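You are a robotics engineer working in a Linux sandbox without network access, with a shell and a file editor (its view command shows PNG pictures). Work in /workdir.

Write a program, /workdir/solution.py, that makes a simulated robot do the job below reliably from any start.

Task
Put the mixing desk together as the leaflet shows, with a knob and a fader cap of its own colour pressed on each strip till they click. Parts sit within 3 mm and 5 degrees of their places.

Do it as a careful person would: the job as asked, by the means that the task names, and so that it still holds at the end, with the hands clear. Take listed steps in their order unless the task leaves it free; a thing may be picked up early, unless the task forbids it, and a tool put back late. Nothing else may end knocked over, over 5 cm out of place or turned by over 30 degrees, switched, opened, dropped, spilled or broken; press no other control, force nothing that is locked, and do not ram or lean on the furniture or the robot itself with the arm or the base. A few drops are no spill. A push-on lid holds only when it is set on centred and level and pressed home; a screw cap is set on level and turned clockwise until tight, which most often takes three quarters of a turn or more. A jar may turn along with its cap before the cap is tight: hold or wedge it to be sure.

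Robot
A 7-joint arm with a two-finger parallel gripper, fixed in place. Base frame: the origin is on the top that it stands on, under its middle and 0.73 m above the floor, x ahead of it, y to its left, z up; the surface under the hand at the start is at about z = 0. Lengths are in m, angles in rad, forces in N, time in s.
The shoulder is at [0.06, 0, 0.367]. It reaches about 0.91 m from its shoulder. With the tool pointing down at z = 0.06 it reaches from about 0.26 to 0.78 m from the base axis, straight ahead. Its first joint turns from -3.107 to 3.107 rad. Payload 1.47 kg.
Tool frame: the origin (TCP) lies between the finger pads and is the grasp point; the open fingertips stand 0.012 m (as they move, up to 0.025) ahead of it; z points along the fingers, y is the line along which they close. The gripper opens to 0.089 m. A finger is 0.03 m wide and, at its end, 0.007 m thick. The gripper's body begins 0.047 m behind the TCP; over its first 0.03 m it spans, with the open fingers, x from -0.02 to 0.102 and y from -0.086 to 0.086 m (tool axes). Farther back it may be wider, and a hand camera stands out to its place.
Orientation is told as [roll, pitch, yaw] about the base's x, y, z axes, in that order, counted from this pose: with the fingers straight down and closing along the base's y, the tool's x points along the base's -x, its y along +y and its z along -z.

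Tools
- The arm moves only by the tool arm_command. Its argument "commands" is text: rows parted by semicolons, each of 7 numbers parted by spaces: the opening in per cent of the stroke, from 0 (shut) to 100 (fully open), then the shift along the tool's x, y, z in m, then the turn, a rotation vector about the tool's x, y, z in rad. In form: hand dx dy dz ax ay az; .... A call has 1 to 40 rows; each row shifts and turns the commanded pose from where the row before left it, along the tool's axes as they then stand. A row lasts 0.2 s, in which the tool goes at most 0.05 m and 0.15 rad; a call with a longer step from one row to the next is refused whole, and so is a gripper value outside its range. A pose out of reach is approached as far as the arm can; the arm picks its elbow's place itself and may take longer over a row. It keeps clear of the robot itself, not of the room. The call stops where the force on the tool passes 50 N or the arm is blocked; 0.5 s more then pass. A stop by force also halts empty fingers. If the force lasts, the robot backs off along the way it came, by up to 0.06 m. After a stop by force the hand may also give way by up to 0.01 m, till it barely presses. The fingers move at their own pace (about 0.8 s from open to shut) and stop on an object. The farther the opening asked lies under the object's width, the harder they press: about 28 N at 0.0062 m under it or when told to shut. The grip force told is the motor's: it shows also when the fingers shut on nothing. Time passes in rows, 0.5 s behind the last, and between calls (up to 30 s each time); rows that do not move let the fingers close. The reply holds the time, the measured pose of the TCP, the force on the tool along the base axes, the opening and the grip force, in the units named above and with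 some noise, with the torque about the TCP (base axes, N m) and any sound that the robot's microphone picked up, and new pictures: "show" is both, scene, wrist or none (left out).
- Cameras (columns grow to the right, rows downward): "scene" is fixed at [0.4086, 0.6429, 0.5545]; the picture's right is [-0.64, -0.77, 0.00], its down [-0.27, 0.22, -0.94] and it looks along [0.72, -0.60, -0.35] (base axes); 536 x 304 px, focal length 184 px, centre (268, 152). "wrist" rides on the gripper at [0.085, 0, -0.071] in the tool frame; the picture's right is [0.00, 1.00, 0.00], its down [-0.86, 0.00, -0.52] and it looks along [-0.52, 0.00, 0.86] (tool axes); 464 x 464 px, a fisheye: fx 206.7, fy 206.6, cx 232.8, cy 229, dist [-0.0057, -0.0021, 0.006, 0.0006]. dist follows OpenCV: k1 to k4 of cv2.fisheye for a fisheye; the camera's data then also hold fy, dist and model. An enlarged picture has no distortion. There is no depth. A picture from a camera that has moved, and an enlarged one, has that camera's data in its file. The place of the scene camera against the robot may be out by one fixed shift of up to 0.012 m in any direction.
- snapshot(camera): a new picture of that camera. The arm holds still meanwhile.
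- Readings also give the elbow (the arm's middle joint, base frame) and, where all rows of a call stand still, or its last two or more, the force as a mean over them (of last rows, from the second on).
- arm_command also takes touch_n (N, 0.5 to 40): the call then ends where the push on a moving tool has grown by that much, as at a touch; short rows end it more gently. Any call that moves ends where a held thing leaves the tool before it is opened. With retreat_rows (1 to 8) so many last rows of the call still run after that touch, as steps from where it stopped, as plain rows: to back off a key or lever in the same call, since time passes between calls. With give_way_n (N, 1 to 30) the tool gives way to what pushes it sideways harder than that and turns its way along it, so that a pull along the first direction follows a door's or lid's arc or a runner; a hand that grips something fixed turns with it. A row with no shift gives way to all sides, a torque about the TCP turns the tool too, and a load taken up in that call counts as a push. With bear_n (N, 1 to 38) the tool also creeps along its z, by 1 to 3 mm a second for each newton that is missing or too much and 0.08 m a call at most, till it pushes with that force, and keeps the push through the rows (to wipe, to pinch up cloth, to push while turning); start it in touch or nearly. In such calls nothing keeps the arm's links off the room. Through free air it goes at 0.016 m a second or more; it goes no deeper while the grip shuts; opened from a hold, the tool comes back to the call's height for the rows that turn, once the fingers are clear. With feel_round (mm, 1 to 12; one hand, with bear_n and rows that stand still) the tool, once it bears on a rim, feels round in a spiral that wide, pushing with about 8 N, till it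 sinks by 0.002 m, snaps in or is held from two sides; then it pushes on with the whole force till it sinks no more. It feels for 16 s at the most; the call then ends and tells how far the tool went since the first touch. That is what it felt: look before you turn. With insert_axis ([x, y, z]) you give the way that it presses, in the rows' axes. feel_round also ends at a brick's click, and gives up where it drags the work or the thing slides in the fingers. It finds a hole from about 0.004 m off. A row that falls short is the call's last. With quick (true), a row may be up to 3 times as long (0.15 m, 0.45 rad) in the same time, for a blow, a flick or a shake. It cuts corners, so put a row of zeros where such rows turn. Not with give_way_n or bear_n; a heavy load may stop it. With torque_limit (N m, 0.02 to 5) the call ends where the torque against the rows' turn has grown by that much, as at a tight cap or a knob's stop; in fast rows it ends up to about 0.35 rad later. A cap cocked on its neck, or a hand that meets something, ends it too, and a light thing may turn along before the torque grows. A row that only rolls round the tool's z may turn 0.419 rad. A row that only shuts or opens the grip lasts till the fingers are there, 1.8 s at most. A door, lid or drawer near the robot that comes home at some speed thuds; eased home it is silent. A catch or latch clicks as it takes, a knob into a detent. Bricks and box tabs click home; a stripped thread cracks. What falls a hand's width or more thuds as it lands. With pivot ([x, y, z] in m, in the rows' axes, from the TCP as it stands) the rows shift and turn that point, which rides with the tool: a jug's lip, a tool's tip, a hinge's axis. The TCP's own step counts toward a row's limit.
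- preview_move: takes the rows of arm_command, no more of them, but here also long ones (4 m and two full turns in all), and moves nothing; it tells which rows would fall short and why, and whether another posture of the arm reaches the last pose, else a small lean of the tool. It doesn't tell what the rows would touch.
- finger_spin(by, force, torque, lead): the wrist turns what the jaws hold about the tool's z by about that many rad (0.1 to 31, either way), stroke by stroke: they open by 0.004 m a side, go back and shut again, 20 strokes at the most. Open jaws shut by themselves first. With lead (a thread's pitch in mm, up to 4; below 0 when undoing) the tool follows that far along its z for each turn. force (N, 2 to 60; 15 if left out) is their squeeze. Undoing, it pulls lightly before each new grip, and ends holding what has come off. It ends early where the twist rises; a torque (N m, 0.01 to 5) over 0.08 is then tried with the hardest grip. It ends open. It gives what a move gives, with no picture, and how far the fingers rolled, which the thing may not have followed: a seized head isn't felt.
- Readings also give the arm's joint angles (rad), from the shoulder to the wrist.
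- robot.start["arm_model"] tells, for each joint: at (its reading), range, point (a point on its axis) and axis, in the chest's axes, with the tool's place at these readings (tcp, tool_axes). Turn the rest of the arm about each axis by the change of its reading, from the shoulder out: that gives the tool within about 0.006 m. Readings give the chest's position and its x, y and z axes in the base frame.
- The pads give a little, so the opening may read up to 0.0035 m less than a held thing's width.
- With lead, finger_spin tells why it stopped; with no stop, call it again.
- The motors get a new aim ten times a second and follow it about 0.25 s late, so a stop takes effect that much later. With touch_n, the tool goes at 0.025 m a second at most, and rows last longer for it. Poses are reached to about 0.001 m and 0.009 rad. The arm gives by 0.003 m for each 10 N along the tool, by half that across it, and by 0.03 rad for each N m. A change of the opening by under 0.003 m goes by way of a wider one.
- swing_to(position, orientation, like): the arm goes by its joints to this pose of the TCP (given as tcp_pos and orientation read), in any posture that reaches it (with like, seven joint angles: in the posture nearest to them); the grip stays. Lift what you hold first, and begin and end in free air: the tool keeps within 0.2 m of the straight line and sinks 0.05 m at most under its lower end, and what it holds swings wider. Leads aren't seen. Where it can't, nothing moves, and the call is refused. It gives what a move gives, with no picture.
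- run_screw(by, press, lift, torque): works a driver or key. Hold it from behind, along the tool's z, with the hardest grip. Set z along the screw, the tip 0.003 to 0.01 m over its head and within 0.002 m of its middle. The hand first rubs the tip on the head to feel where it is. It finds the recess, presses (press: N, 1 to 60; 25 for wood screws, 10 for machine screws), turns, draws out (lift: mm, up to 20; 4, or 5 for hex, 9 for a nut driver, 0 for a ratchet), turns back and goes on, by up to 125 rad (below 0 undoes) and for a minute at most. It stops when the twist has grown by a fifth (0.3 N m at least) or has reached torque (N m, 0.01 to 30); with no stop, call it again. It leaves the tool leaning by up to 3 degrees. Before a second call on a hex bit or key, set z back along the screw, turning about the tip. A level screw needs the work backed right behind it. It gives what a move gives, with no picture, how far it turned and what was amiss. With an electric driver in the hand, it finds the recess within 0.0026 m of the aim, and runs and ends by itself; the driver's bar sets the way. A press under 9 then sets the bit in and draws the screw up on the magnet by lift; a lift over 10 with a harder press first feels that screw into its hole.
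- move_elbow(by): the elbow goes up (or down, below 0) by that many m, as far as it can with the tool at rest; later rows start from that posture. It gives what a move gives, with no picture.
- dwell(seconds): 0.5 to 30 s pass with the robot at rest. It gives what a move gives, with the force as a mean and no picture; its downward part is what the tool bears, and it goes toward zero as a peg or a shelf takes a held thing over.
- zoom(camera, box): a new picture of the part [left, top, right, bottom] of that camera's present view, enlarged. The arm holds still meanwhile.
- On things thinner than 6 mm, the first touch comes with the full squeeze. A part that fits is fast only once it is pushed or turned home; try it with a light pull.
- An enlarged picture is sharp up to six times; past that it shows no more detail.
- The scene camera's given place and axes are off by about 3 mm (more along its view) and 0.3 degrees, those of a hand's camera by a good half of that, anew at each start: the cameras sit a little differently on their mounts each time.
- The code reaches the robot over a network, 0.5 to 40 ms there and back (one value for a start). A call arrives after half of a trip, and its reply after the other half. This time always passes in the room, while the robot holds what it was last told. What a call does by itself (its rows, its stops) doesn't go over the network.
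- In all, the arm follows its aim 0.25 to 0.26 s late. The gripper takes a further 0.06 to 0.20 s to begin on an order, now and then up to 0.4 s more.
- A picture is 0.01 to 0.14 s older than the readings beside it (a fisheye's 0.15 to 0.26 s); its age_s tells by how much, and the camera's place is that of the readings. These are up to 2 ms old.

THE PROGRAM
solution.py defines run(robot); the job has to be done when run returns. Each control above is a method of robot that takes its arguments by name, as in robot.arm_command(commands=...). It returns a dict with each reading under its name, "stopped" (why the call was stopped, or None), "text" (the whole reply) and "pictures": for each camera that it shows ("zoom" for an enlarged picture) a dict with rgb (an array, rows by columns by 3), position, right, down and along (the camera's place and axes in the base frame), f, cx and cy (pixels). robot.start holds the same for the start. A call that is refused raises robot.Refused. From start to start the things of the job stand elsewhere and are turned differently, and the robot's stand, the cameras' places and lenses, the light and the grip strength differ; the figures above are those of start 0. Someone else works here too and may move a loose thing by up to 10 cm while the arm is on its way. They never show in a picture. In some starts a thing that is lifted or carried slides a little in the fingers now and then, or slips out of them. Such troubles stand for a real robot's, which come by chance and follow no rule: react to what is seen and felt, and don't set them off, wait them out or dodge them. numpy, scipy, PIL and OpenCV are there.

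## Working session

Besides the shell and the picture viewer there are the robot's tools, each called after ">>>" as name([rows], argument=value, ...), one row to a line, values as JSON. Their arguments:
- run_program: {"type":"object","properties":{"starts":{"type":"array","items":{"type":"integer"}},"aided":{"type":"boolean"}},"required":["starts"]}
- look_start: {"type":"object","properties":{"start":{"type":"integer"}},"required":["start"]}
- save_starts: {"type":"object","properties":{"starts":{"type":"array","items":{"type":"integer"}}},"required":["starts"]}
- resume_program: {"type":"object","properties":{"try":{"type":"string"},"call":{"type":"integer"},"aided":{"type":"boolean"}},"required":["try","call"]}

Start 0 reads:
time: 0.0
tcp_pos: [0.3665, -0.2952, 0.2597]
orientation: [0.0, 0.0, 0.0]
ft_force: [0.8, 0.5, 0.5]
ft_torque: [-0.01, 0.02, 0.03]
opening: 0.0888
gripper_force: 0.1
joint angles: [-0.826, -0.059, 0.059, 2.314, 0.005, 0.887, 2.372]
elbow: [0.0852, -0.0224, 0.6646]
chest position: [-0.0002, -0.0, 0.3671]
chest axes: [[1.0, 0.0, 0.0], [0.0, 1.0, 0.0], [0.0, 0.0, 1.0]]
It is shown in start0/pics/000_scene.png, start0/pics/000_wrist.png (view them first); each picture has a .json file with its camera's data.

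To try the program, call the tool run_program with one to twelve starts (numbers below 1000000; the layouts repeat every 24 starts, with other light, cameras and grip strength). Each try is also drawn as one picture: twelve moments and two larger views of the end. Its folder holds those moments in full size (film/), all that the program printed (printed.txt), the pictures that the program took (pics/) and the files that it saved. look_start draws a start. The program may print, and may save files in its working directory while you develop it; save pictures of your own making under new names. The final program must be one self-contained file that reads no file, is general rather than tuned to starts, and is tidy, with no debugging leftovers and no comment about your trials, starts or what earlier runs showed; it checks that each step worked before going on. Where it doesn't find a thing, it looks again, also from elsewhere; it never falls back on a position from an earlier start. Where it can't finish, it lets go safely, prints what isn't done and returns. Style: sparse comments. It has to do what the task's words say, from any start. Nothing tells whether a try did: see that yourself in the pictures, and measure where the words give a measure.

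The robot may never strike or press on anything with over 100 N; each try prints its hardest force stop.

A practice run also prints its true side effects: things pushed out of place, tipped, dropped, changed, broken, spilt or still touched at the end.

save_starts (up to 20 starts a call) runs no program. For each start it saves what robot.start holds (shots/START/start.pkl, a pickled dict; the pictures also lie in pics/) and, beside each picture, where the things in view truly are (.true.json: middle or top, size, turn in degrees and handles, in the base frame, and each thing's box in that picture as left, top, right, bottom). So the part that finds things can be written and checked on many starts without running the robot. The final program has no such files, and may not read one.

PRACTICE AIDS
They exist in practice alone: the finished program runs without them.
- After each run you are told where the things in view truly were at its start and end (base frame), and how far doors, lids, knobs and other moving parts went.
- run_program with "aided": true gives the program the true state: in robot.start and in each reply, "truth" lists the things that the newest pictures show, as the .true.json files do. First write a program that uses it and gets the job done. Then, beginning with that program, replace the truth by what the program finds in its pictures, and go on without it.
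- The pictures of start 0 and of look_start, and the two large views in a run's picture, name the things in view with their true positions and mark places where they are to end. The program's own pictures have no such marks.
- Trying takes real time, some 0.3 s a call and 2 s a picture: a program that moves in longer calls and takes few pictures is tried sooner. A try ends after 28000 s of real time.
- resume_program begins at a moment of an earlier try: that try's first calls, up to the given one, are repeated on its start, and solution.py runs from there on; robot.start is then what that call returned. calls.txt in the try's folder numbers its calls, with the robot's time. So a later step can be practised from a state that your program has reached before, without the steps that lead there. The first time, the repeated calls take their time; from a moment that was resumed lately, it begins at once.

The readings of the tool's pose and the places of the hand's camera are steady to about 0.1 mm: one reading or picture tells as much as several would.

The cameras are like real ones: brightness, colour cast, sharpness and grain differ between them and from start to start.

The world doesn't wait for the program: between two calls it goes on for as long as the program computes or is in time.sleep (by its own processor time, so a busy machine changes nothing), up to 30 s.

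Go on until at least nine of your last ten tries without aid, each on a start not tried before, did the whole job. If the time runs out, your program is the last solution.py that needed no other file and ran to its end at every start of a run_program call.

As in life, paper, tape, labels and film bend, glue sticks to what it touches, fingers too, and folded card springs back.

```bash
cd /workdir; ls -laR . | head -50; cat start0/pics/*.json; nproc; free -g; python3 -c "import cv2, scipy, numpy; print(cv2.__version__, scipy.__version__, numpy.__version__)"
```

```text
.:
total 16
drwxr-xr-x  4 agent agent 4096 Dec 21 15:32 .
drwxr-xr-x 22 root  root  4096 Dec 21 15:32 ..
drwxr-xr-x  2 agent agent 4096 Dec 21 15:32 pics
drwxr-xr-x  3 agent agent 4096 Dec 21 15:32 start0

./pics:
total 8
drwxr-xr-x 2 agent agent 4096 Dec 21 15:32 .
drwxr-xr-x 4 agent agent 4096 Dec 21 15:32 ..

./start0:
total 12
drwxr-xr-x 3 agent agent 4096 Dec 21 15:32 .
drwxr-xr-x 4 agent agent 4096 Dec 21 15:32 ..
drwxr-xr-x 2 agent agent 4096 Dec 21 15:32 pics

./start0/pics:
total 556
drwxr-xr-x 2 agent agent   4096 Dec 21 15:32 .
drwxr-xr-x 3 agent agent   4096 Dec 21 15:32 ..
-rw-r--r-- 1 agent agent    199 Jan  1  1970 000_scene.json
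-rw-r--r-- 1 agent agent 281440 Jan  1  1970 000_scene.png
-rw-r--r-- 1 agent agent    267 Jan  1  1970 000_wrist.json
-rw-r--r-- 1 agent agent 266365 Jan  1  1970 000_wrist.png
{"position": [0.4086, 0.6429, 0.5545], "right": [-0.6388, -0.7694, 0.0], "down": [-0.2664, 0.2212, -0.9381], "along": [0.7218, -0.5993, -0.3462], "f": 184.1, "cx": 268.0, "cy": 152.0, "age_s": 0.103}{"position": [0.2806, -0.295, 0.3308], "right": [-0.002, 1.0, 0.0015], "down": [0.856, 0.001, 0.5169], "along": [0.5169, 0.0023, -0.856], "f": 206.7, "cx": 232.8, "cy": 229.0, "fy": 206.6, "dist": [-0.0057, -0.0021, 0.006, 0.0006], "model": "fisheye", "age_s": 0.179}2
               total        used        free      shared  buff/cache   available
Mem:               3           0           3           0           0           3
Swap:              0           0           0
4.12.0 1.16.1 2.3.5
```

View /workdir/start0/pics/000_scene.png

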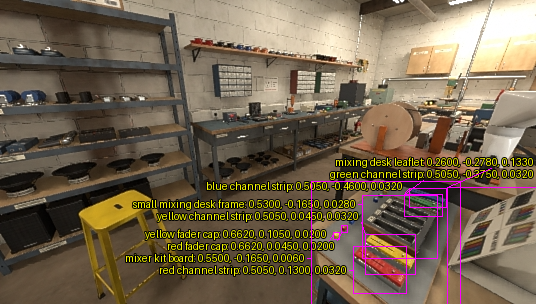

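View /workdir/start0/pics/000_wrist.png

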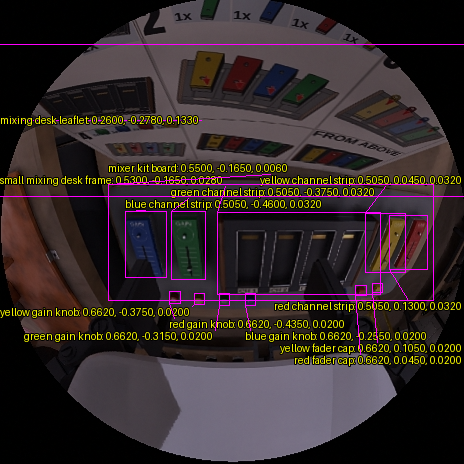

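>>> save_starts(starts=[0,1,2,3,4,5,6,7,8,9,10,11])

```text
shots/0: start.pkl, pics/000_scene.true.json, pics/000_wrist.true.json
shots/1: start.pkl, pics/000_scene.true.json, pics/000_wrist.true.json
shots/2: start.pkl, pics/000_scene.true.json, pics/000_wrist.true.json
shots/3: start.pkl, pics/000_scene.true.json, pics/000_wrist.true.json
shots/4: start.pkl, pics/000_scene.true.json, pics/000_wrist.true.json
shots/5: start.pkl, pics/000_scene.true.json, pics/000_wrist.true.json
shots/6: start.pkl, pics/000_scene.true.json, pics/000_wrist.true.json
shots/7: start.pkl, pics/000_scene.true.json, pics/000_wrist.true.json
shots/8: start.pkl, pics/000_scene.true.json, pics/000_wrist.true.json
shots/9: start.pkl, pics/000_scene.true.json, pics/000_wrist.true.json
shots/10: start.pkl, pics/000_scene.true.json, pics/000_wrist.true.json
shots/11: start.pkl, pics/000_scene.true.json, pics/000_wrist.true.json
```

>>> look_start(start=1)

```text
time: 0.0
tcp_pos: [0.4465, 0.1221, 0.3296]
orientation: [0.0, 0.0, 0.0]
ft_force: [-0.3, -0.1, -0.2]
ft_torque: [-0.04, 0.01, 0.0]
opening: 0.0888
gripper_force: 0.1
joint angles: [1.649, -0.62, -1.14, 2.225, -0.586, 1.264, -2.349]
elbow: [0.1192, -0.1464, 0.6183]
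chest position: [-0.0001, -0.0, 0.3669]
chest axes: [[1.0, 0.0, 0.0], [0.0, 1.0, 0.0], [0.0, 0.0, 1.0]]
pictures: runs/002_start1/pics/000_scene.png, runs/002_start1/pics/000_wrist.png
```

```bash
cd /workdir; ls -R shots/0; cat shots/0/pics/*.true.json; python3 -c "
import pickle
d=pickle.load(open('shots/0/start.pkl','rb'))
for k,v in d.items():
    if k!='pictures': print(k,repr(v))
for k,v in d['pictures'].items():
    print(k,{a:(b if a!='rgb' else b.shape) for a,b in v.items()})
"
```

```text
shots/0:
pics
start.pkl

shots/0/pics:
000_scene.json
000_scene.png
000_scene.true.json
000_wrist.json
000_wrist.png
000_wrist.true.json
{"time_s": 0.0, "things": [{"name": "blue channel strip", "centre": [0.505, -0.46, 0.032], "size": [0.044, 0.132, 0.042], "yaw": 90.0, "tilt": 0, "foot_top_z": [0.011, 0.053], "box": [409, 188, 446, 207]}, {"name": "green channel strip", "centre": [0.505, -0.375, 0.032], "size": [0.044, 0.132, 0.042], "yaw": 90.0, "tilt": 0, "foot_top_z": [0.011, 0.053], "box": [404, 194, 442, 216]}, {"name": "yellow channel strip", "centre": [0.505, 0.045, 0.032], "size": [0.044, 0.132, 0.042], "yaw": 90.0, "tilt": 0, "foot_top_z": [0.011, 0.053], "box": [365, 234, 415, 274]}, {"name": "red channel strip", "centre": [0.505, 0.13, 0.032], "size": [0.044, 0.132, 0.042], "yaw": 90.0, "tilt": 0, "foot_top_z": [0.011, 0.053], "box": [353, 246, 406, 293]}, {"name": "yellow gain knob", "centre": [0.662, -0.375, 0.02], "size": [0.022, 0.022, 0.018], "yaw": 90.0, "tilt": 0, "foot_top_z": [0.011, 0.029]}, {"name": "red gain knob", "centre": [0.662, -0.435, 0.02], "size": [0.022, 0.022, 0.018], "yaw": 90.0, "tilt": 0, "foot_top_z": [0.011, 0.029]}, {"name": "blue gain knob", "centre": [0.662, -0.255, 0.02], "size": [0.022, 0.022, 0.018], "yaw": 90.0, "tilt": 0, "foot_top_z":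 [0.011, 0.029]}, {"name": "green gain knob", "centre": [0.662, -0.315, 0.02], "size": [0.022, 0.022, 0.018], "yaw": 90.0, "tilt": 0, "foot_top_z": [0.011, 0.029]}, {"name": "yellow fader cap", "centre": [0.662, 0.105, 0.02], "size": [0.022, 0.016, 0.018], "yaw": 90.0, "tilt": 0, "foot_top_z": [0.011, 0.029], "box": [333, 232, 339, 239]}, {"name": "red fader cap", "centre": [0.662, 0.045, 0.02], "size": [0.022, 0.016, 0.018], "yaw": 90.0, "tilt": 0, "foot_top_z": [0.011, 0.029], "box": [341, 225, 347, 232]}, {"name": "mixing desk leaflet", "centre": [0.26, -0.278, 0.133], "size": [0.42, 0.193, 0.265], "yaw": 87.0, "tilt": 0, "foot_top_z": [0.0, 0.265], "box": [447, 187, 536, 304]}, {"name": "small mixing desk frame", "centre": [0.53, -0.165, 0.028], "size": [0.31, 0.176, 0.034], "yaw": 90.0, "tilt": 0, "foot_top_z": [0.011, 0.045], "box": [362, 195, 437, 258]}, {"name": "mixer kit board", "centre": [0.55, -0.165, 0.006], "size": [0.74, 0.33, 0.011], "yaw": 90.0, "tilt": 0, "foot_top_z": [0.0, 0.011], "box": [311, 181, 460, 304]}]}{"time_s": 0.0, "things": [{"name": "blue channel strip", "centre": [0.505, -0.46, 0.032], "size": [0.044, 0.132, 0.042], "yaw": 90.0, "tilt": 0, "foot_top_z": [0.011, 0.053], "box": [125, 211, 166, 277]}, {"name": "green channel strip", "centre": [0.505, -0.375, 0.032], "size": [0.044, 0.132, 0.042], "yaw": 90.0, "tilt": 0, "foot_top_z": [0.011, 0.053], "box": [171, 211, 205, 279]}, {"name": "yellow channel strip", "centre": [0.505, 0.045, 0.032], "size": [0.044, 0.132, 0.042], "yaw": 90.0, "tilt": 0, "foot_top_z": [0.011, 0.053], "box": [365, 213, 405, 272]}, {"name": "red channel strip", "centre": [0.505, 0.13, 0.032], "size": [0.044, 0.132, 0.042], "yaw": 90.0, "tilt": 0, "foot_top_z": [0.011, 0.053], "box": [389, 215, 427, 269]}, {"name": "yellow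 gain knob", "centre": [0.662, -0.375, 0.02], "size": [0.022, 0.022, 0.018], "yaw": 90.0, "tilt": 0, "foot_top_z": [0.011, 0.029], "box": [194, 293, 204, 304]}, {"name": "red gain knob", "centre": [0.662, -0.435, 0.02], "size": [0.022, 0.022, 0.018], "yaw": 90.0, "tilt": 0, "foot_top_z": [0.011, 0.029], "box": [169, 291, 180, 303]}, {"name": "blue gain knob", "centre": [0.662, -0.255, 0.02], "size": [0.022, 0.022, 0.018], "yaw": 90.0, "tilt": 0, "foot_top_z": [0.011, 0.029], "box": [245, 293, 255, 305]}, {"name": "green gain knob", "centre": [0.662, -0.315, 0.02], "size": [0.022, 0.022, 0.018], "yaw": 90.0, "tilt": 0, "foot_top_z": [0.011, 0.029], "box": [219, 293, 229, 305]}, {"name": "yellow fader cap", "centre": [0.662, 0.105, 0.02], "size": [0.022, 0.016, 0.018], "yaw": 90.0, "tilt": 0, "foot_top_z": [0.011, 0.029], "box": [372, 283, 382, 292]}, {"name": "red fader cap", "centre": [0.662, 0.045, 0.02], "size": [0.022, 0.016, 0.018], "yaw": 90.0, "tilt": 0, "foot_top_z": [0.011, 0.029], "box": [355, 285, 366, 295]}, {"name": "mixing desk leaflet", "centre": [0.26, -0.278, 0.133], "size": [0.42, 0.193, 0.265], "yaw": 87.0, "tilt": 0, "foot_top_z": [0.0, 0.265], "box": [-1, 44, 467, 196]}, {"name": "small mixing desk frame", "centre": [0.53, -0.165, 0.028], "size": [0.31, 0.176, 0.034], "yaw": 90.0, "tilt": 0, "foot_top_z": [0.011, 0.045], "box": [217, 212, 380, 294]}, {"name": "mixer kit board", "centre": [0.55, -0.165, 0.006], "size": [0.74, 0.33, 0.011], "yaw": 90.0, "tilt": 0, "foot_top_z": [0.0, 0.011], "box": [108, 184, 433, 300]}]}stopped None
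text 'time: 0.0\ntcp_pos: [0.3665, -0.2952, 0.2597]\norientation: [0.0, 0.0, 0.0]\nft_force: [0.8, 0.5, 0.5]\nft_torque: [-0.01, 0.02, 0.03]\nopening: 0.0888\ngripper_force: 0.1\njoint angles: [-0.826, -0.059, 0.059, 2.314, 0.005, 0.887, 2.372]\nelbow: [0.0852, -0.0224, 0.6646]\nchest position: [-0.0002, -0.0, 0.3671]\nchest axes: [[1.0, 0.0, 0.0], [0.0, 1.0, 0.0], [0.0, 0.0, 1.0]]'
time 0.0
tcp_pos [0.3665, -0.2952, 0.2597]
orientation [0.0, 0.0, 0.0]
ft_force [0.8, 0.5, 0.5]
ft_torque [-0.01, 0.02, 0.03]
opening 0.0888
gripper_force 0.1
joint angles [-0.826, -0.059, 0.059, 2.314, 0.005, 0.887, 2.372]
elbow [0.0852, -0.0224, 0.6646]
chest position [-0.0002, -0.0, 0.3671]
chest axes [[1.0, 0.0, 0.0], [0.0, 1.0, 0.0], [0.0, 0.0, 1.0]]
arm_model {'at': [-0.82606, -0.05952, 0.05882, 2.31378, 0.00454, 0.88733, 2.37138], 'range': [[-3.05433, 3.05433], [-2.02458, 2.05949], [-3.05433, 3.05433], [-0.05236, 3.15905], [-3.05433, 3.05433], [-1.65806, 3.10669], [-3.05433, 3.05433]], 'point': [[0.06, 0.0, 0.0], [0.06, 0.0, 0.0], [0.0482, 0.0128, 0.2925], [0.0859, -0.0236, 0.2956], [0.3119, -0.2423, 0.1394], [0.3119, -0.2423, 0.1394], [0.3664, -0.2952, 0.0424]], 'axis': [[0.0, 0.0, 1.0], [0.7353, 0.6778, 0.0], [-0.0403, 0.0437, 0.9982], [0.6943, 0.7197, -0.0035], [0.5565, -0.5399, -0.6316], [0.6963, 0.7177, 0.0], [-0.0001, 0.0, -1.0]], 'slides': [False, False, False, False, False, False, False], 'tcp': [0.3664, -0.2952, -0.1074], 'tool_axes': [[-1.0, 0.0, 0.0001], [0.0, 1.0, 0.0], [-0.0001, 0.0, -1.0]]}
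scene {'position': array([0.4086, 0.6429, 0.5545]), 'right': array([-0.6388, -0.7694,  0.    ]), 'down': array([-0.2664,  0.2212, -0.9381]), 'along': array([ 0.7218, -0.5993, -0.3462]), 'f': 184.1, 'cx': 268.0, 'cy': 152.0, 'age_s': 0.103, 'rgb': (304, 536, 3)}
wrist {'position': array([ 0.2806, -0.295 ,  0.3308]), 'right': array([-0.002 ,  1.    ,  0.0015]), 'down': array([0.856 , 0.001 , 0.5169]), 'along': array([ 0.5169,  0.0023, -0.856 ]), 'f': 206.7, 'cx': 232.8, 'cy': 229.0, 'fy': 206.6, 'dist': array([-0.0057, -0.0021,  0.006 ,  0.0006]), 'model': 'fisheye', 'age_s': 0.179, 'rgb': (464, 464, 3)}
```

View /workdir/runs/002_start1/pics/000_wrist.png

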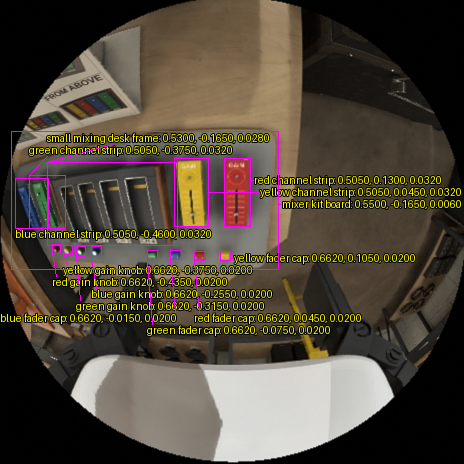

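View /workdir/runs/002_start1/pics/000_scene.png

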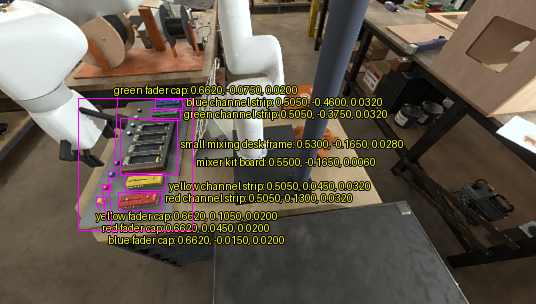

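>>> save_starts(starts=[12,13,14,15,16,17,18,19,20,21,22,23,24,25,48,1000,1001])

```text
shots/12: start.pkl, pics/000_scene.true.json, pics/000_wrist.true.json
shots/13: start.pkl, pics/000_scene.true.json, pics/000_wrist.true.json
shots/14: start.pkl, pics/000_scene.true.json, pics/000_wrist.true.json
shots/15: start.pkl, pics/000_scene.true.json, pics/000_wrist.true.json
shots/16: start.pkl, pics/000_scene.true.json, pics/000_wrist.true.json
start 17: the simulator could not run this start; take another
shots/18: start.pkl, pics/000_scene.true.json, pics/000_wrist.true.json
shots/19: start.pkl, pics/000_scene.true.json, pics/000_wrist.true.json
shots/20: start.pkl, pics/000_scene.true.json, pics/000_wrist.true.json
shots/21: start.pkl, pics/000_scene.true.json, pics/000_wrist.true.json
shots/22: start.pkl, pics/000_scene.true.json, pics/000_wrist.true.json
shots/23: start.pkl, pics/000_scene.true.json, pics/000_wrist.true.json
shots/24: start.pkl, pics/000_scene.true.json, pics/000_wrist.true.json
shots/25: start.pkl, pics/000_scene.true.json, pics/000_wrist.true.json
shots/48: start.pkl, pics/000_scene.true.json, pics/000_wrist.true.json
shots/1000: start.pkl, pics/000_scene.true.json, pics/000_wrist.true.json
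start 1001: the simulator could not run this start; take another
```

```bash
cd /workdir; cat > lst.py <<'E'
import pickle, json, glob, os, sys
import numpy as np
for s in sorted(int(x) for x in os.listdir('shots')):
    d=pickle.load(open(f'shots/{s}/start.pkl','rb'))
    T={}
    for f in glob.glob(f'shots/{s}/pics/*.true.json'):
        for t in json.load(open(f))['things']: T[t['name']]=t
    print('==',s,d['tcp_pos'],d['orientation'],d['joint angles'],'scene',d['pictures']['scene']['position'],d['pictures']['scene']['f'],d['pictures']['scene']['rgb'].shape,'wr',d['pictures']['wrist']['f'],d['pictures']['wrist']['rgb'].shape, d['chest position'])
    if len(sys.argv)>1:
      for n,t in sorted(T.items()): print('    ',n,t['centre'],t['size'],t['yaw'],t['tilt'])
    else:
      for n in ['mixer kit board','small mixing desk frame','mixing desk leaflet']:
        t=T.get(n)
        if t: print('    ',n,t['centre'],t['size'],t['yaw'],t['tilt'])
E
python3 lst.py
```

```text
== 0 [0.3665, -0.2952, 0.2597] [0.0, 0.0, 0.0] [-0.826, -0.059, 0.059, 2.314, 0.005, 0.887, 2.372] scene [0.4086 0.6429 0.5545] 184.1 (304, 536, 3) wr 206.7 (464, 464, 3) [-0.0002, -0.0, 0.3671]
     mixer kit board [0.55, -0.165, 0.006] [0.74, 0.33, 0.011] 90.0 0
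     small mixing desk frame [0.53, -0.165, 0.028] [0.31, 0.176, 0.034] 90.0 0
     mixing desk leaflet [0.26, -0.278, 0.133] [0.42, 0.193, 0.265] 87.0 0
== 1 [0.4465, 0.1221, 0.3296] [0.0, 0.0, 0.0] [1.649, -0.62, -1.14, 2.225, -0.586, 1.264, -2.349] scene [0.049  0.4927 0.7092] 187.5 (304, 536, 3) wr 206.7 (464, 464, 3) [-0.0001, -0.0, 0.3669]
     mixer kit board [0.55, -0.165, 0.006] [0.74, 0.33, 0.011] 90.0 0
     small mixing desk frame [0.53, -0.165, 0.028] [0.31, 0.176, 0.034] 90.0 0
== 2 [0.3446, -0.1247, 0.3307] [0.0, 0.0, 0.0] [-0.731, -0.579, 0.276, 2.536, 0.162, 1.173, 2.578] scene [ 0.228  -0.4962  0.5506] 214.3 (304, 536, 3) wr 206.7 (464, 464, 3) [-0.0, 0.0, 0.3669]
     mixer kit board [0.55, -0.165, 0.006] [0.74, 0.33, 0.011] 90.0 0
     small mixing desk frame [0.53, -0.165, 0.028] [0.31, 0.176, 0.034] 90.0 0
     mixing desk leaflet [0.325, -0.118, 0.14] [0.42, 0.193, 0.265] 88.0 4
== 3 [0.4955, -0.1996, 0.2659] [0.0, 0.0, 0.0] [-0.325, 0.099, -0.106, 2.107, 0.014, 0.935, 2.702] scene [ 0.4026 -0.6466  0.7074] 183.2 (304, 536, 3) wr 206.7 (464, 464, 3) [-0.0, 0.0, 0.3669]
     mixer kit board [0.6, -0.215, 0.006] [0.74, 0.33, 0.011] 90.0 0
     small mixing desk frame [0.58, -0.215, 0.028] [0.31, 0.176, 0.034] 90.0 0
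     mixing desk leaflet [0.272, -0.286, 0.133] [0.42, 0.193, 0.265] 99.0 0
== 4 [0.4352, -0.2751, 0.3422] [0.0, 0.0, 0.0] [-0.677, -0.023, 0.045, 2.023, 0.002, 1.141, 2.508] scene [ 0.2218 -0.6405  0.5514] 194.7 (304, 536, 3) wr 206.7 (464, 464, 3) [0.0, -0.0002, 0.367]
     mixer kit board [0.6, -0.215, 0.006] [0.74, 0.33, 0.011] 90.0 0
     small mixing desk frame [0.58, -0.215, 0.028] [0.31, 0.176, 0.034] 90.0 0
     mixing desk leaflet [0.285, -0.273, 0.133] [0.42, 0.193, 0.265] 98.0 0
== 5 [0.4416, -0.1399, 0.3146] [0.0, -0.002, 0.002] [-1.895, -0.925, 1.21, 2.217, 0.855, 1.431, 2.098] scene [ 0.0543 -0.6439  0.7092] 215.3 (304, 536, 3) wr 206.7 (464, 464, 3) [0.0001, 0.0001, 0.3671]
     mixer kit board [0.55, -0.165, 0.006] [0.74, 0.33, 0.011] 90.0 0
     small mixing desk frame [0.53, -0.165, 0.028] [0.31, 0.176, 0.034] 90.0 0
     mixing desk leaflet [0.243, -0.252, 0.133] [0.42, 0.193, 0.265] 91.0 0
== 6 [0.1477, 0.3398, 0.3144] [0.0, 0.0, 0.0] [1.197, -0.391, 0.112, 2.461, 0.049, 1.07, -1.866] scene [0.4021 0.4967 0.7073] 198.6 (304, 536, 3) wr 206.7 (464, 464, 3) [-0.0001, -0.0001, 0.367]
     small mixing desk frame [0.48, 0.285, 0.028] [0.31, 0.176, 0.034] 90.0 0
     mixing desk leaflet [0.19, 0.383, 0.133] [0.42, 0.193, 0.265] 97.0 0
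== 7 [0.4015, -0.2303, 0.3502] [0.0, 0.0, 0.0] [-0.719, -0.208, 0.117, 2.194, 0.026, 1.155, 2.525] scene [ 0.3986 -0.4972  0.707 ] 230.4 (304, 536, 3) wr 206.7 (464, 464, 3) [0.0, -0.0001, 0.3671]
     mixer kit board [0.55, -0.165, 0.006] [0.74, 0.33, 0.011] 90.0 0
     small mixing desk frame [0.53, -0.165, 0.028] [0.31, 0.176, 0.034] 90.0 0
     mixing desk leaflet [0.567, -0.099, 0.069] [0.42, 0.193, 0.265] 156.0 117
== 8 [0.4364, 0.2684, 0.2593] [0.0, 0.0, 0.0] [0.407, 0.058, 0.216, 2.18, -0.016, 0.906, -2.51] scene [ 0.4087 -0.497   0.7109] 163.0 (304, 536, 3) wr 206.7 (464, 464, 3) [0.0001, 0.0, 0.367]
== 9 [0.2113, -0.3036, 0.3057] [0.0, 0.0, 0.0] [-1.185, -0.424, 0.072, 2.515, 0.035, 1.051, 2.004] scene [ 0.3989 -0.494   0.5483] 187.5 (304, 536, 3) wr 206.7 (464, 464, 3) [0.0001, -0.0001, 0.3669]
     small mixing desk frame [0.53, -0.165, 0.028] [0.31, 0.176, 0.034] 90.0 0
     mixing desk leaflet [0.281, -0.105, 0.133] [0.42, 0.193, 0.265] 92.0 0
== 10 [0.3712, 0.1253, 0.3005] [0.0, 0.0, 0.0] [1.164, -0.574, -0.705, 2.52, -0.403, 1.114, -2.412] scene [ 0.0583 -0.4952  0.5514] 250.3 (304, 536, 3) wr 206.7 (464, 464, 3) [-0.0002, -0.0001, 0.367]
== 11 [0.1839, -0.3472, 0.3231] [0.0, 0.0, 0.0] [-1.328, -0.335, 0.093, 2.389, 0.033, 1.087, 1.885] scene [ 0.4039 -0.6452  0.7083] 178.4 (304, 536, 3) wr 206.7 (464, 464, 3) [0.0001, -0.0001, 0.3668]
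     mixing desk leaflet [0.284, -0.276, 0.133] [0.42, 0.193, 0.265] 100.0 0
== 12 [0.3827, -0.2912, 0.3534] [0.0, 0.0, 0.0] [-0.834, -0.133, 0.094, 2.108, 0.014, 1.164, 2.396] scene [0.3943 0.492  0.5517] 185.1 (304, 536, 3) wr 206.7 (464, 464, 3) [0.0, 0.0001, 0.3671]
     mixer kit board [0.6, -0.215, 0.006] [0.74, 0.33, 0.011] 90.0 0
     small mixing desk frame [0.58, -0.215, 0.028] [0.31, 0.176, 0.034] 90.0 0
     mixing desk leaflet [0.309, -0.175, 0.133] [0.42, 0.193, 0.265] 82.0 0
== 13 [0.4291, -0.1567, 0.3457] [0.0, 0.0, 0.0] [-0.691, -0.25, 0.267, 2.239, 0.072, 1.145, 2.679] scene [ 0.2185 -0.6452  0.7077] 208.5 (304, 536, 3) wr 206.7 (464, 464, 3) [0.0001, -0.0, 0.3669]
     mixer kit board [0.55, -0.165, 0.006] [0.74, 0.33, 0.011] 90.0 0
     small mixing desk frame [0.53, -0.165, 0.028] [0.31, 0.176, 0.034] 90.0 0
     mixing desk leaflet [0.233, -0.252, 0.133] [0.42, 0.193, 0.265] 89.0 0
== 14 [0.423, -0.2689, 0.307] [0.0, 0.0, 0.0] [-0.684, -0.037, 0.047, 2.142, 0.002, 1.037, 2.503] scene [0.4024 0.4903 0.5519] 234.7 (304, 536, 3) wr 206.7 (464, 464, 3) [0.0001, -0.0, 0.3669]
     mixer kit board [0.55, -0.165, 0.006] [0.74, 0.33, 0.011] 90.0 0
     small mixing desk frame [0.53, -0.165, 0.028] [0.31, 0.176, 0.034] 90.0 0
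     mixing desk leaflet [0.238, -0.246, 0.133] [0.42, 0.193, 0.265] 84.0 0
== 15 [0.2758, -0.3035, 0.3227] [0.0, 0.0, 0.0] [-1.061, -0.323, 0.099, 2.379, 0.037, 1.084, 2.157] scene [0.0543 0.4925 0.7103] 215.7 (304, 536, 3) wr 206.7 (464, 464, 3) [0.0001, 0.0, 0.3671]
     mixer kit board [0.55, -0.165, 0.006] [0.74, 0.33, 0.011] 90.0 0
     small mixing desk frame [0.53, -0.165, 0.028] [0.31, 0.176, 0.034] 90.0 0
     mixing desk leaflet [0.275, -0.285, 0.133] [0.42, 0.193, 0.265] 93.0 0
== 16 [0.4583, 0.0648, 0.3296] [0.0, 0.0, 0.0] [1.566, -0.712, -1.157, 2.22, -0.667, 1.319, -2.428] scene [ 0.2194 -0.6419  0.7098] 224.7 (304, 536, 3) wr 206.7 (464, 464, 3) [-0.0, 0.0002, 0.3671]
     mixer kit board [0.55, -0.165, 0.006] [0.74, 0.33, 0.011] 90.0 0
     small mixing desk frame [0.53, -0.165, 0.028] [0.31, 0.176, 0.034] 90.0 0
== 18 [0.2899, -0.2108, 0.3077] [0.0, 0.0, 0.0] [-0.843, -0.532, 0.093, 2.588, 0.052, 1.086, 2.353] scene [ 0.3961 -0.6469  0.7077] 211.0 (304, 536, 3) wr 206.7 (464, 464, 3) [-0.0001, 0.0, 0.367]
     mixer kit board [0.6, -0.215, 0.006] [0.74, 0.33, 0.011] 90.0 0
     small mixing desk frame [0.58, -0.215, 0.028] [0.31, 0.176, 0.034] 90.0 0
     mixing desk leaflet [0.291, -0.231, 0.133] [0.42, 0.193, 0.265] 99.0 0
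== 19 [0.3483, -0.3169, 0.2878] [0.0, 0.0, 0.0] [-0.873, -0.091, 0.04, 2.26, 0.003, 0.972, 2.306] scene [ 0.4021 -0.6449  0.708 ] 247.9 (304, 536, 3) wr 206.7 (464, 464, 3) [-0.0, 0.0001, 0.367]
     mixer kit board [0.6, -0.215, 0.006] [0.74, 0.33, 0.011] 90.0 0
     small mixing desk frame [0.58, -0.215, 0.028] [0.31, 0.176, 0.034] 90.0 0
     mixing desk leaflet [0.279, -0.3, 0.133] [0.42, 0.193, 0.265] 79.0 0
== 20 [0.5075, -0.1664, 0.2617] [0.0, 0.0, 0.0] [-0.024, 0.106, -0.34, 2.119, 0.044, 0.923, 2.752] scene [ 0.0481 -0.6417  0.7102] 163.0 (304, 536, 3) wr 206.7 (464, 464, 3) [0.0002, -0.0001, 0.3671]
     mixer kit board [0.55, -0.165, 0.006] [0.74, 0.33, 0.011] 90.0 0
     small mixing desk frame [0.53, -0.165, 0.028] [0.31, 0.176, 0.034] 90.0 0
     mixing desk leaflet [0.263, -0.271, 0.133] [0.42, 0.193, 0.265] 92.0 0
== 21 [0.3391, -0.3139, 0.3021] [0.0, 0.0, 0.0] [-0.922, -0.136, 0.075, 2.264, 0.012, 1.014, 2.288] scene [0.0503 0.6386 0.7148] 200.9 (304, 536, 3) wr 206.7 (464, 464, 3) [-0.0001, 0.0001, 0.367]
     mixer kit board [0.6, -0.215, 0.006] [0.74, 0.33, 0.011] 90.0 0
     small mixing desk frame [0.58, -0.215, 0.028] [0.31, 0.176, 0.034] 90.0 0
     mixing desk leaflet [0.281, -0.271, 0.133] [0.42, 0.193, 0.265] 80.0 0
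== 22 [0.3883, -0.3108, 0.3638] [0.0, 0.0, 0.0] [-0.834, -0.08, 0.073, 2.025, 0.007, 1.197, 2.379] scene [0.0573 0.4928 0.7124] 193.4 (304, 536, 3) wr 206.7 (464, 464, 3) [0.0001, 0.0, 0.367]
     mixer kit board [0.55, -0.165, 0.006] [0.74, 0.33, 0.011] 90.0 0
     small mixing desk frame [0.53, -0.165, 0.028] [0.31, 0.176, 0.034] 90.0 0
     mixing desk leaflet [0.236, -0.268, 0.133] [0.42, 0.193, 0.265] 96.0 0
== 23 [0.4036, -0.2119, 0.2611] [0.0, 0.0, 0.0] [-0.829, -0.136, 0.271, 2.388, 0.047, 0.887, 2.552] scene [0.2158 0.6441 0.7091] 214.1 (304, 536, 3) wr 206.7 (464, 464, 3) [-0.0001, -0.0, 0.3669]
     mixer kit board [0.55, -0.165, 0.006] [0.74, 0.33, 0.011] 90.0 0
     small mixing desk frame [0.53, -0.165, 0.028] [0.31, 0.176, 0.034] 90.0 0
     mixing desk leaflet [0.24, -0.279, 0.133] [0.42, 0.193, 0.265] 87.0 0
== 24 [0.3066, -0.1983, 0.3339] [0.0, 0.002, 0.0] [-0.942, -0.552, 0.23, 2.513, 0.129, 1.171, 2.346] scene [0.0592 0.4967 0.7117] 211.7 (304, 536, 3) wr 206.7 (464, 464, 3) [-0.0001, -0.0001, 0.3671]
     mixer kit board [0.55, -0.165, 0.006] [0.74, 0.33, 0.011] 90.0 0
     small mixing desk frame [0.53, -0.165, 0.028] [0.31, 0.176, 0.034] 90.0 0
     mixing desk leaflet [0.26, -0.278, 0.133] [0.42, 0.193, 0.265] 87.0 0
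== 25 [0.42, -0.0342, 0.3596] [0.0, 0.0, 0.0] [1.302, -0.958, -0.997, 2.264, -0.759, 1.546, -2.541] scene [ 0.218  -0.4947  0.708 ] 184.1 (304, 536, 3) wr 206.7 (464, 464, 3) [-0.0, -0.0001, 0.367]
     mixer kit board [0.55, -0.165, 0.006] [0.74, 0.33, 0.011] 90.0 0
     small mixing desk frame [0.53, -0.165, 0.028] [0.31, 0.176, 0.034] 90.0 0
     mixing desk leaflet [0.242, -0.263, 0.133] [0.42, 0.193, 0.265] 90.0 0
== 48 [0.517, -0.1255, 0.2571] [0.0, 0.0, 0.0] [0.087, 0.101, -0.363, 2.138, 0.047, 0.908, 2.84] scene [ 0.2276 -0.6466  0.55  ] 200.8 (304, 536, 3) wr 206.7 (464, 464, 3) [0.0001, -0.0001, 0.3669]
     mixer kit board [0.55, -0.165, 0.006] [0.74, 0.33, 0.011] 90.0 0
     small mixing desk frame [0.53, -0.165, 0.028] [0.31, 0.176, 0.034] 90.0 0
     mixing desk leaflet [0.26, -0.278, 0.133] [0.42, 0.193, 0.265] 87.0 0
== 1000 [0.2272, -0.3861, 0.296] [0.0, 0.0, 0.0] [-1.225, -0.126, 0.061, 2.272, 0.009, 0.995, 1.972] scene [ 0.3969 -0.4953  0.548 ] 186.1 (304, 536, 3) wr 206.7 (464, 464, 3) [0.0, 0.0, 0.3669]
     mixing desk leaflet [0.287, -0.34, 0.133] [0.42, 0.193, 0.265] 90.0 0
```

```bash
cd /workdir; cat > mont.py <<'E'
import sys, cv2, numpy as np
def mont(files, out, cols=3, labels=None, scale=1.0):
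    ims=[cv2.imread(f) if isinstance(f,str) else f for f in files]
    if scale!=1: ims=[cv2.resize(i,None,fx=scale,fy=scale,interpolation=cv2.INTER_AREA if scale<1 else cv2.INTER_CUBIC) for i in ims]
    h=max(i.shape[0] for i in ims); w=max(i.shape[1] for i in ims)
    rows=(len(ims)+cols-1)//cols
    M=np.zeros((rows*h,cols*w,3),np.uint8)
    for k,i in enumerate(ims):
        r,c=divmod(k,cols); M[r*h:r*h+i.shape[0],c*w:c*w+i.shape[1]]=i
        if labels: cv2.putText(M,str(labels[k]),(c*w+4,r*h+18),0,0.6,(0,255,255),2)
    cv2.imwrite(out,M)
if __name__=='__main__':
    mont(sys.argv[3:],sys.argv[1],int(sys.argv[2]),[f.split('/')[-1][:-4] for f in sys.argv[3:]])
E
mkdir -p v; python3 -c "
from mont import *
S=[0,1,2,3,4,5,6,7,8,9,10,11]
mont([f'shots/{s}/pics/000_wrist.png' for s in S],'v/w1.png',4,S)
mont([f'shots/{s}/pics/000_scene.png' for s in S],'v/s1.png',3,S)
S=[12,13,14,15,16,18,19,20,21,22,23,24]
mont([f'shots/{s}/pics/000_wrist.png' for s in S],'v/w2.png',4,S)
mont([f'shots/{s}/pics/000_scene.png' for s in S],'v/s2.png',3,S)
"; python3 lst.py a | grep -v leaflet | awk '/^==/{print $1,$2; next}{print}' | head -120
```

```text
== 0
     blue channel strip [0.505, -0.46, 0.032] [0.044, 0.132, 0.042] 90.0 0
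     blue gain knob [0.662, -0.255, 0.02] [0.022, 0.022, 0.018] 90.0 0
     green channel strip [0.505, -0.375, 0.032] [0.044, 0.132, 0.042] 90.0 0
     green gain knob [0.662, -0.315, 0.02] [0.022, 0.022, 0.018] 90.0 0
     mixer kit board [0.55, -0.165, 0.006] [0.74, 0.33, 0.011] 90.0 0
     red channel strip [0.505, 0.13, 0.032] [0.044, 0.132, 0.042] 90.0 0
     red fader cap [0.662, 0.045, 0.02] [0.022, 0.016, 0.018] 90.0 0
     red gain knob [0.662, -0.435, 0.02] [0.022, 0.022, 0.018] 90.0 0
     small mixing desk frame [0.53, -0.165, 0.028] [0.31, 0.176, 0.034] 90.0 0
     yellow channel strip [0.505, 0.045, 0.032] [0.044, 0.132, 0.042] 90.0 0
     yellow fader cap [0.662, 0.105, 0.02] [0.022, 0.016, 0.018] 90.0 0
     yellow gain knob [0.662, -0.375, 0.02] [0.022, 0.022, 0.018] 90.0 0
== 1
     blue channel strip [0.505, -0.46, 0.032] [0.044, 0.132, 0.042] 90.0 0
     blue fader cap [0.662, -0.015, 0.02] [0.022, 0.016, 0.018] 90.0 0
     blue gain knob [0.662, -0.255, 0.02] [0.022, 0.022, 0.018] 90.0 0
     green channel strip [0.505, -0.375, 0.032] [0.044, 0.132, 0.042] 90.0 0
     green fader cap [0.662, -0.075, 0.02] [0.022, 0.016, 0.018] 90.0 0
     green gain knob [0.662, -0.315, 0.02] [0.022, 0.022, 0.018] 90.0 0
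     mixer kit board [0.55, -0.165, 0.006] [0.74, 0.33, 0.011] 90.0 0
     red channel strip [0.505, 0.13, 0.032] [0.044, 0.132, 0.042] 90.0 0
     red fader cap [0.662, 0.045, 0.02] [0.022, 0.016, 0.018] 90.0 0
     red gain knob [0.662, -0.435, 0.02] [0.022, 0.022, 0.018] 90.0 0
     small mixing desk frame [0.53, -0.165, 0.028] [0.31, 0.176, 0.034] 90.0 0
     yellow channel strip [0.505, 0.045, 0.032] [0.044, 0.132, 0.042] 90.0 0
     yellow fader cap [0.662, 0.105, 0.02] [0.022, 0.016, 0.018] 90.0 0
     yellow gain knob [0.662, -0.375, 0.02] [0.022, 0.022, 0.018] 90.0 0
== 2
     blue channel strip [0.505, -0.46, 0.032] [0.044, 0.132, 0.042] 90.0 0
     blue fader cap [0.662, -0.015, 0.02] [0.022, 0.016, 0.018] 90.0 0
     blue gain knob [0.662, -0.255, 0.02] [0.022, 0.022, 0.018] 90.0 0
     green channel strip [0.505, -0.375, 0.032] [0.044, 0.132, 0.042] 90.0 0
     green fader cap [0.662, -0.075, 0.02] [0.022, 0.016, 0.018] 90.0 0
     green gain knob [0.662, -0.315, 0.02] [0.022, 0.022, 0.018] 90.0 0
     mixer kit board [0.55, -0.165, 0.006] [0.74, 0.33, 0.011] 90.0 0
     red channel strip [0.505, 0.13, 0.032] [0.044, 0.132, 0.042] 90.0 0
     red fader cap [0.662, 0.045, 0.02] [0.022, 0.016, 0.018] 90.0 0
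     red gain knob [0.662, -0.435, 0.02] [0.022, 0.022, 0.018] 90.0 0
     small mixing desk frame [0.53, -0.165, 0.028] [0.31, 0.176, 0.034] 90.0 0
     yellow channel strip [0.505, 0.045, 0.032] [0.044, 0.132, 0.042] 90.0 0
     yellow fader cap [0.662, 0.105, 0.02] [0.022, 0.016, 0.018] 90.0 0
     yellow gain knob [0.662, -0.375, 0.02] [0.022, 0.022, 0.018] 90.0 0
== 3
     blue channel strip [0.555, -0.51, 0.032] [0.044, 0.132, 0.042] 90.0 0
     blue fader cap [0.712, -0.065, 0.02] [0.022, 0.016, 0.018] 90.0 0
     blue gain knob [0.712, -0.305, 0.02] [0.022, 0.022, 0.018] 90.0 0
     green channel strip [0.555, -0.425, 0.032] [0.044, 0.132, 0.042] 90.0 0
     green fader cap [0.712, -0.125, 0.02] [0.022, 0.016, 0.018] 90.0 0
     green gain knob [0.712, -0.365, 0.02] [0.022, 0.022, 0.018] 90.0 0
     mixer kit board [0.6, -0.215, 0.006] [0.74, 0.33, 0.011] 90.0 0
     red channel strip [0.555, 0.08, 0.032] [0.044, 0.132, 0.042] 90.0 0
     red gain knob [0.712, -0.485, 0.02] [0.022, 0.022, 0.018] 90.0 0
     small mixing desk frame [0.58, -0.215, 0.028] [0.31, 0.176, 0.034] 90.0 0
     yellow channel strip [0.555, -0.005, 0.032] [0.044, 0.132, 0.042] 90.0 0
     yellow fader cap [0.712, 0.055, 0.02] [0.022, 0.016, 0.018] 90.0 0
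     yellow gain knob [0.712, -0.425, 0.02] [0.022, 0.022, 0.018] 90.0 0
== 4
     blue channel strip [0.555, -0.51, 0.032] [0.044, 0.132, 0.042] 90.0 0
     blue fader cap [0.712, -0.065, 0.02] [0.022, 0.016, 0.018] 90.0 0
     blue gain knob [0.712, -0.305, 0.02] [0.022, 0.022, 0.018] 90.0 0
     green channel strip [0.555, -0.425, 0.032] [0.044, 0.132, 0.042] 90.0 0
     green fader cap [0.712, -0.125, 0.02] [0.022, 0.016, 0.018] 90.0 0
     green gain knob [0.712, -0.365, 0.02] [0.022, 0.022, 0.018] 90.0 0
     mixer kit board [0.6, -0.215, 0.006] [0.74, 0.33, 0.011] 90.0 0
     red channel strip [0.555, 0.08, 0.032] [0.044, 0.132, 0.042] 90.0 0
     red gain knob [0.712, -0.485, 0.02] [0.022, 0.022, 0.018] 90.0 0
     small mixing desk frame [0.58, -0.215, 0.028] [0.31, 0.176, 0.034] 90.0 0
     yellow channel strip [0.555, -0.005, 0.032] [0.044, 0.132, 0.042] 90.0 0
     yellow fader cap [0.712, 0.055, 0.02] [0.022, 0.016, 0.018] 90.0 0
     yellow gain knob [0.712, -0.425, 0.02] [0.022, 0.022, 0.018] 90.0 0
== 5
     blue channel strip [0.505, -0.46, 0.032] [0.044, 0.132, 0.042] 90.0 0
     blue fader cap [0.662, -0.015, 0.02] [0.022, 0.016, 0.018] 90.0 0
     blue gain knob [0.662, -0.255, 0.02] [0.022, 0.022, 0.018] 90.0 0
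     green channel strip [0.505, -0.375, 0.032] [0.044, 0.132, 0.042] 90.0 0
     green fader cap [0.662, -0.075, 0.02] [0.022, 0.016, 0.018] 90.0 0
     green gain knob [0.662, -0.315, 0.02] [0.022, 0.022, 0.018] 90.0 0
     mixer kit board [0.55, -0.165, 0.006] [0.74, 0.33, 0.011] 90.0 0
     red channel strip [0.505, 0.13, 0.032] [0.044, 0.132, 0.042] 90.0 0
     red fader cap [0.662, 0.045, 0.02] [0.022, 0.016, 0.018] 90.0 0
     red gain knob [0.662, -0.435, 0.02] [0.022, 0.022, 0.018] 90.0 0
     small mixing desk frame [0.53, -0.165, 0.028] [0.31, 0.176, 0.034] 90.0 0
     yellow channel strip [0.505, 0.045, 0.032] [0.044, 0.132, 0.042] 90.0 0
     yellow fader cap [0.662, 0.105, 0.02] [0.022, 0.016, 0.018] 90.0 0
     yellow gain knob [0.662, -0.375, 0.02] [0.022, 0.022, 0.018] 90.0 0
== 6
     blue channel strip [0.455, -0.01, 0.032] [0.044, 0.132, 0.042] 90.0 0
     blue fader cap [0.612, 0.435, 0.02] [0.022, 0.016, 0.018] 90.0 0
     blue gain knob [0.612, 0.195, 0.02] [0.022, 0.022, 0.018] 90.0 0
     green channel strip [0.455, 0.075, 0.032] [0.044, 0.132, 0.042] 90.0 0
     green fader cap [0.612, 0.375, 0.02] [0.022, 0.016, 0.018] 90.0 0
     green gain knob [0.612, 0.135, 0.02] [0.022, 0.022, 0.018] 90.0 0
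     red channel strip [0.455, 0.58, 0.032] [0.044, 0.132, 0.042] 90.0 0
     red fader cap [0.612, 0.495, 0.02] [0.022, 0.016, 0.018] 90.0 0
     red gain knob [0.612, 0.015, 0.02] [0.022, 0.022, 0.018] 90.0 0
     small mixing desk frame [0.48, 0.285, 0.028] [0.31, 0.176, 0.034] 90.0 0
     yellow channel strip [0.455, 0.495, 0.032] [0.044, 0.132, 0.042] 90.0 0
     yellow fader cap [0.612, 0.555, 0.02] [0.022, 0.016, 0.018] 90.0 0
     yellow gain knob [0.612, 0.075, 0.02] [0.022, 0.022, 0.018] 90.0 0
== 7
     blue channel strip [0.505, -0.46, 0.032] [0.044, 0.132, 0.042] 90.0 0
     green channel strip [0.505, -0.375, 0.032] [0.044, 0.132, 0.042] 90.0 0
     green gain knob [0.662, -0.315, 0.02] [0.022, 0.022, 0.018] 90.0 0
     mixer kit board [0.55, -0.165, 0.006] [0.74, 0.33, 0.011] 90.0 0
     red channel strip [0.505, 0.13, 0.032] [0.044, 0.132, 0.042] 90.0 0
     red gain knob [0.662, -0.435, 0.02] [0.022, 0.022, 0.018] 90.0 0
     small mixing desk frame [0.53, -0.165, 0.028] [0.31, 0.176, 0.034] 90.0 0
     yellow fader cap [0.662, 0.105, 0.02] [0.022, 0.016, 0.018] 90.0 0
     yellow gain knob [0.662, -0.375, 0.02] [0.022, 0.022, 0.018] 90.0 0
== 8
     blue channel strip [0.505, -0.46, 0.032] [0.044, 0.132, 0.042] 90.0 0Traceback (most recent call last):
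  File "/workdir/lst.py", line 10, in <module>
    for n,t in sorted(T.items()): print('    ',n,t['centre'],t['size'],t['yaw'],t['tilt'])
                                                             ~^^^^^^^^
KeyError: 'size'
```

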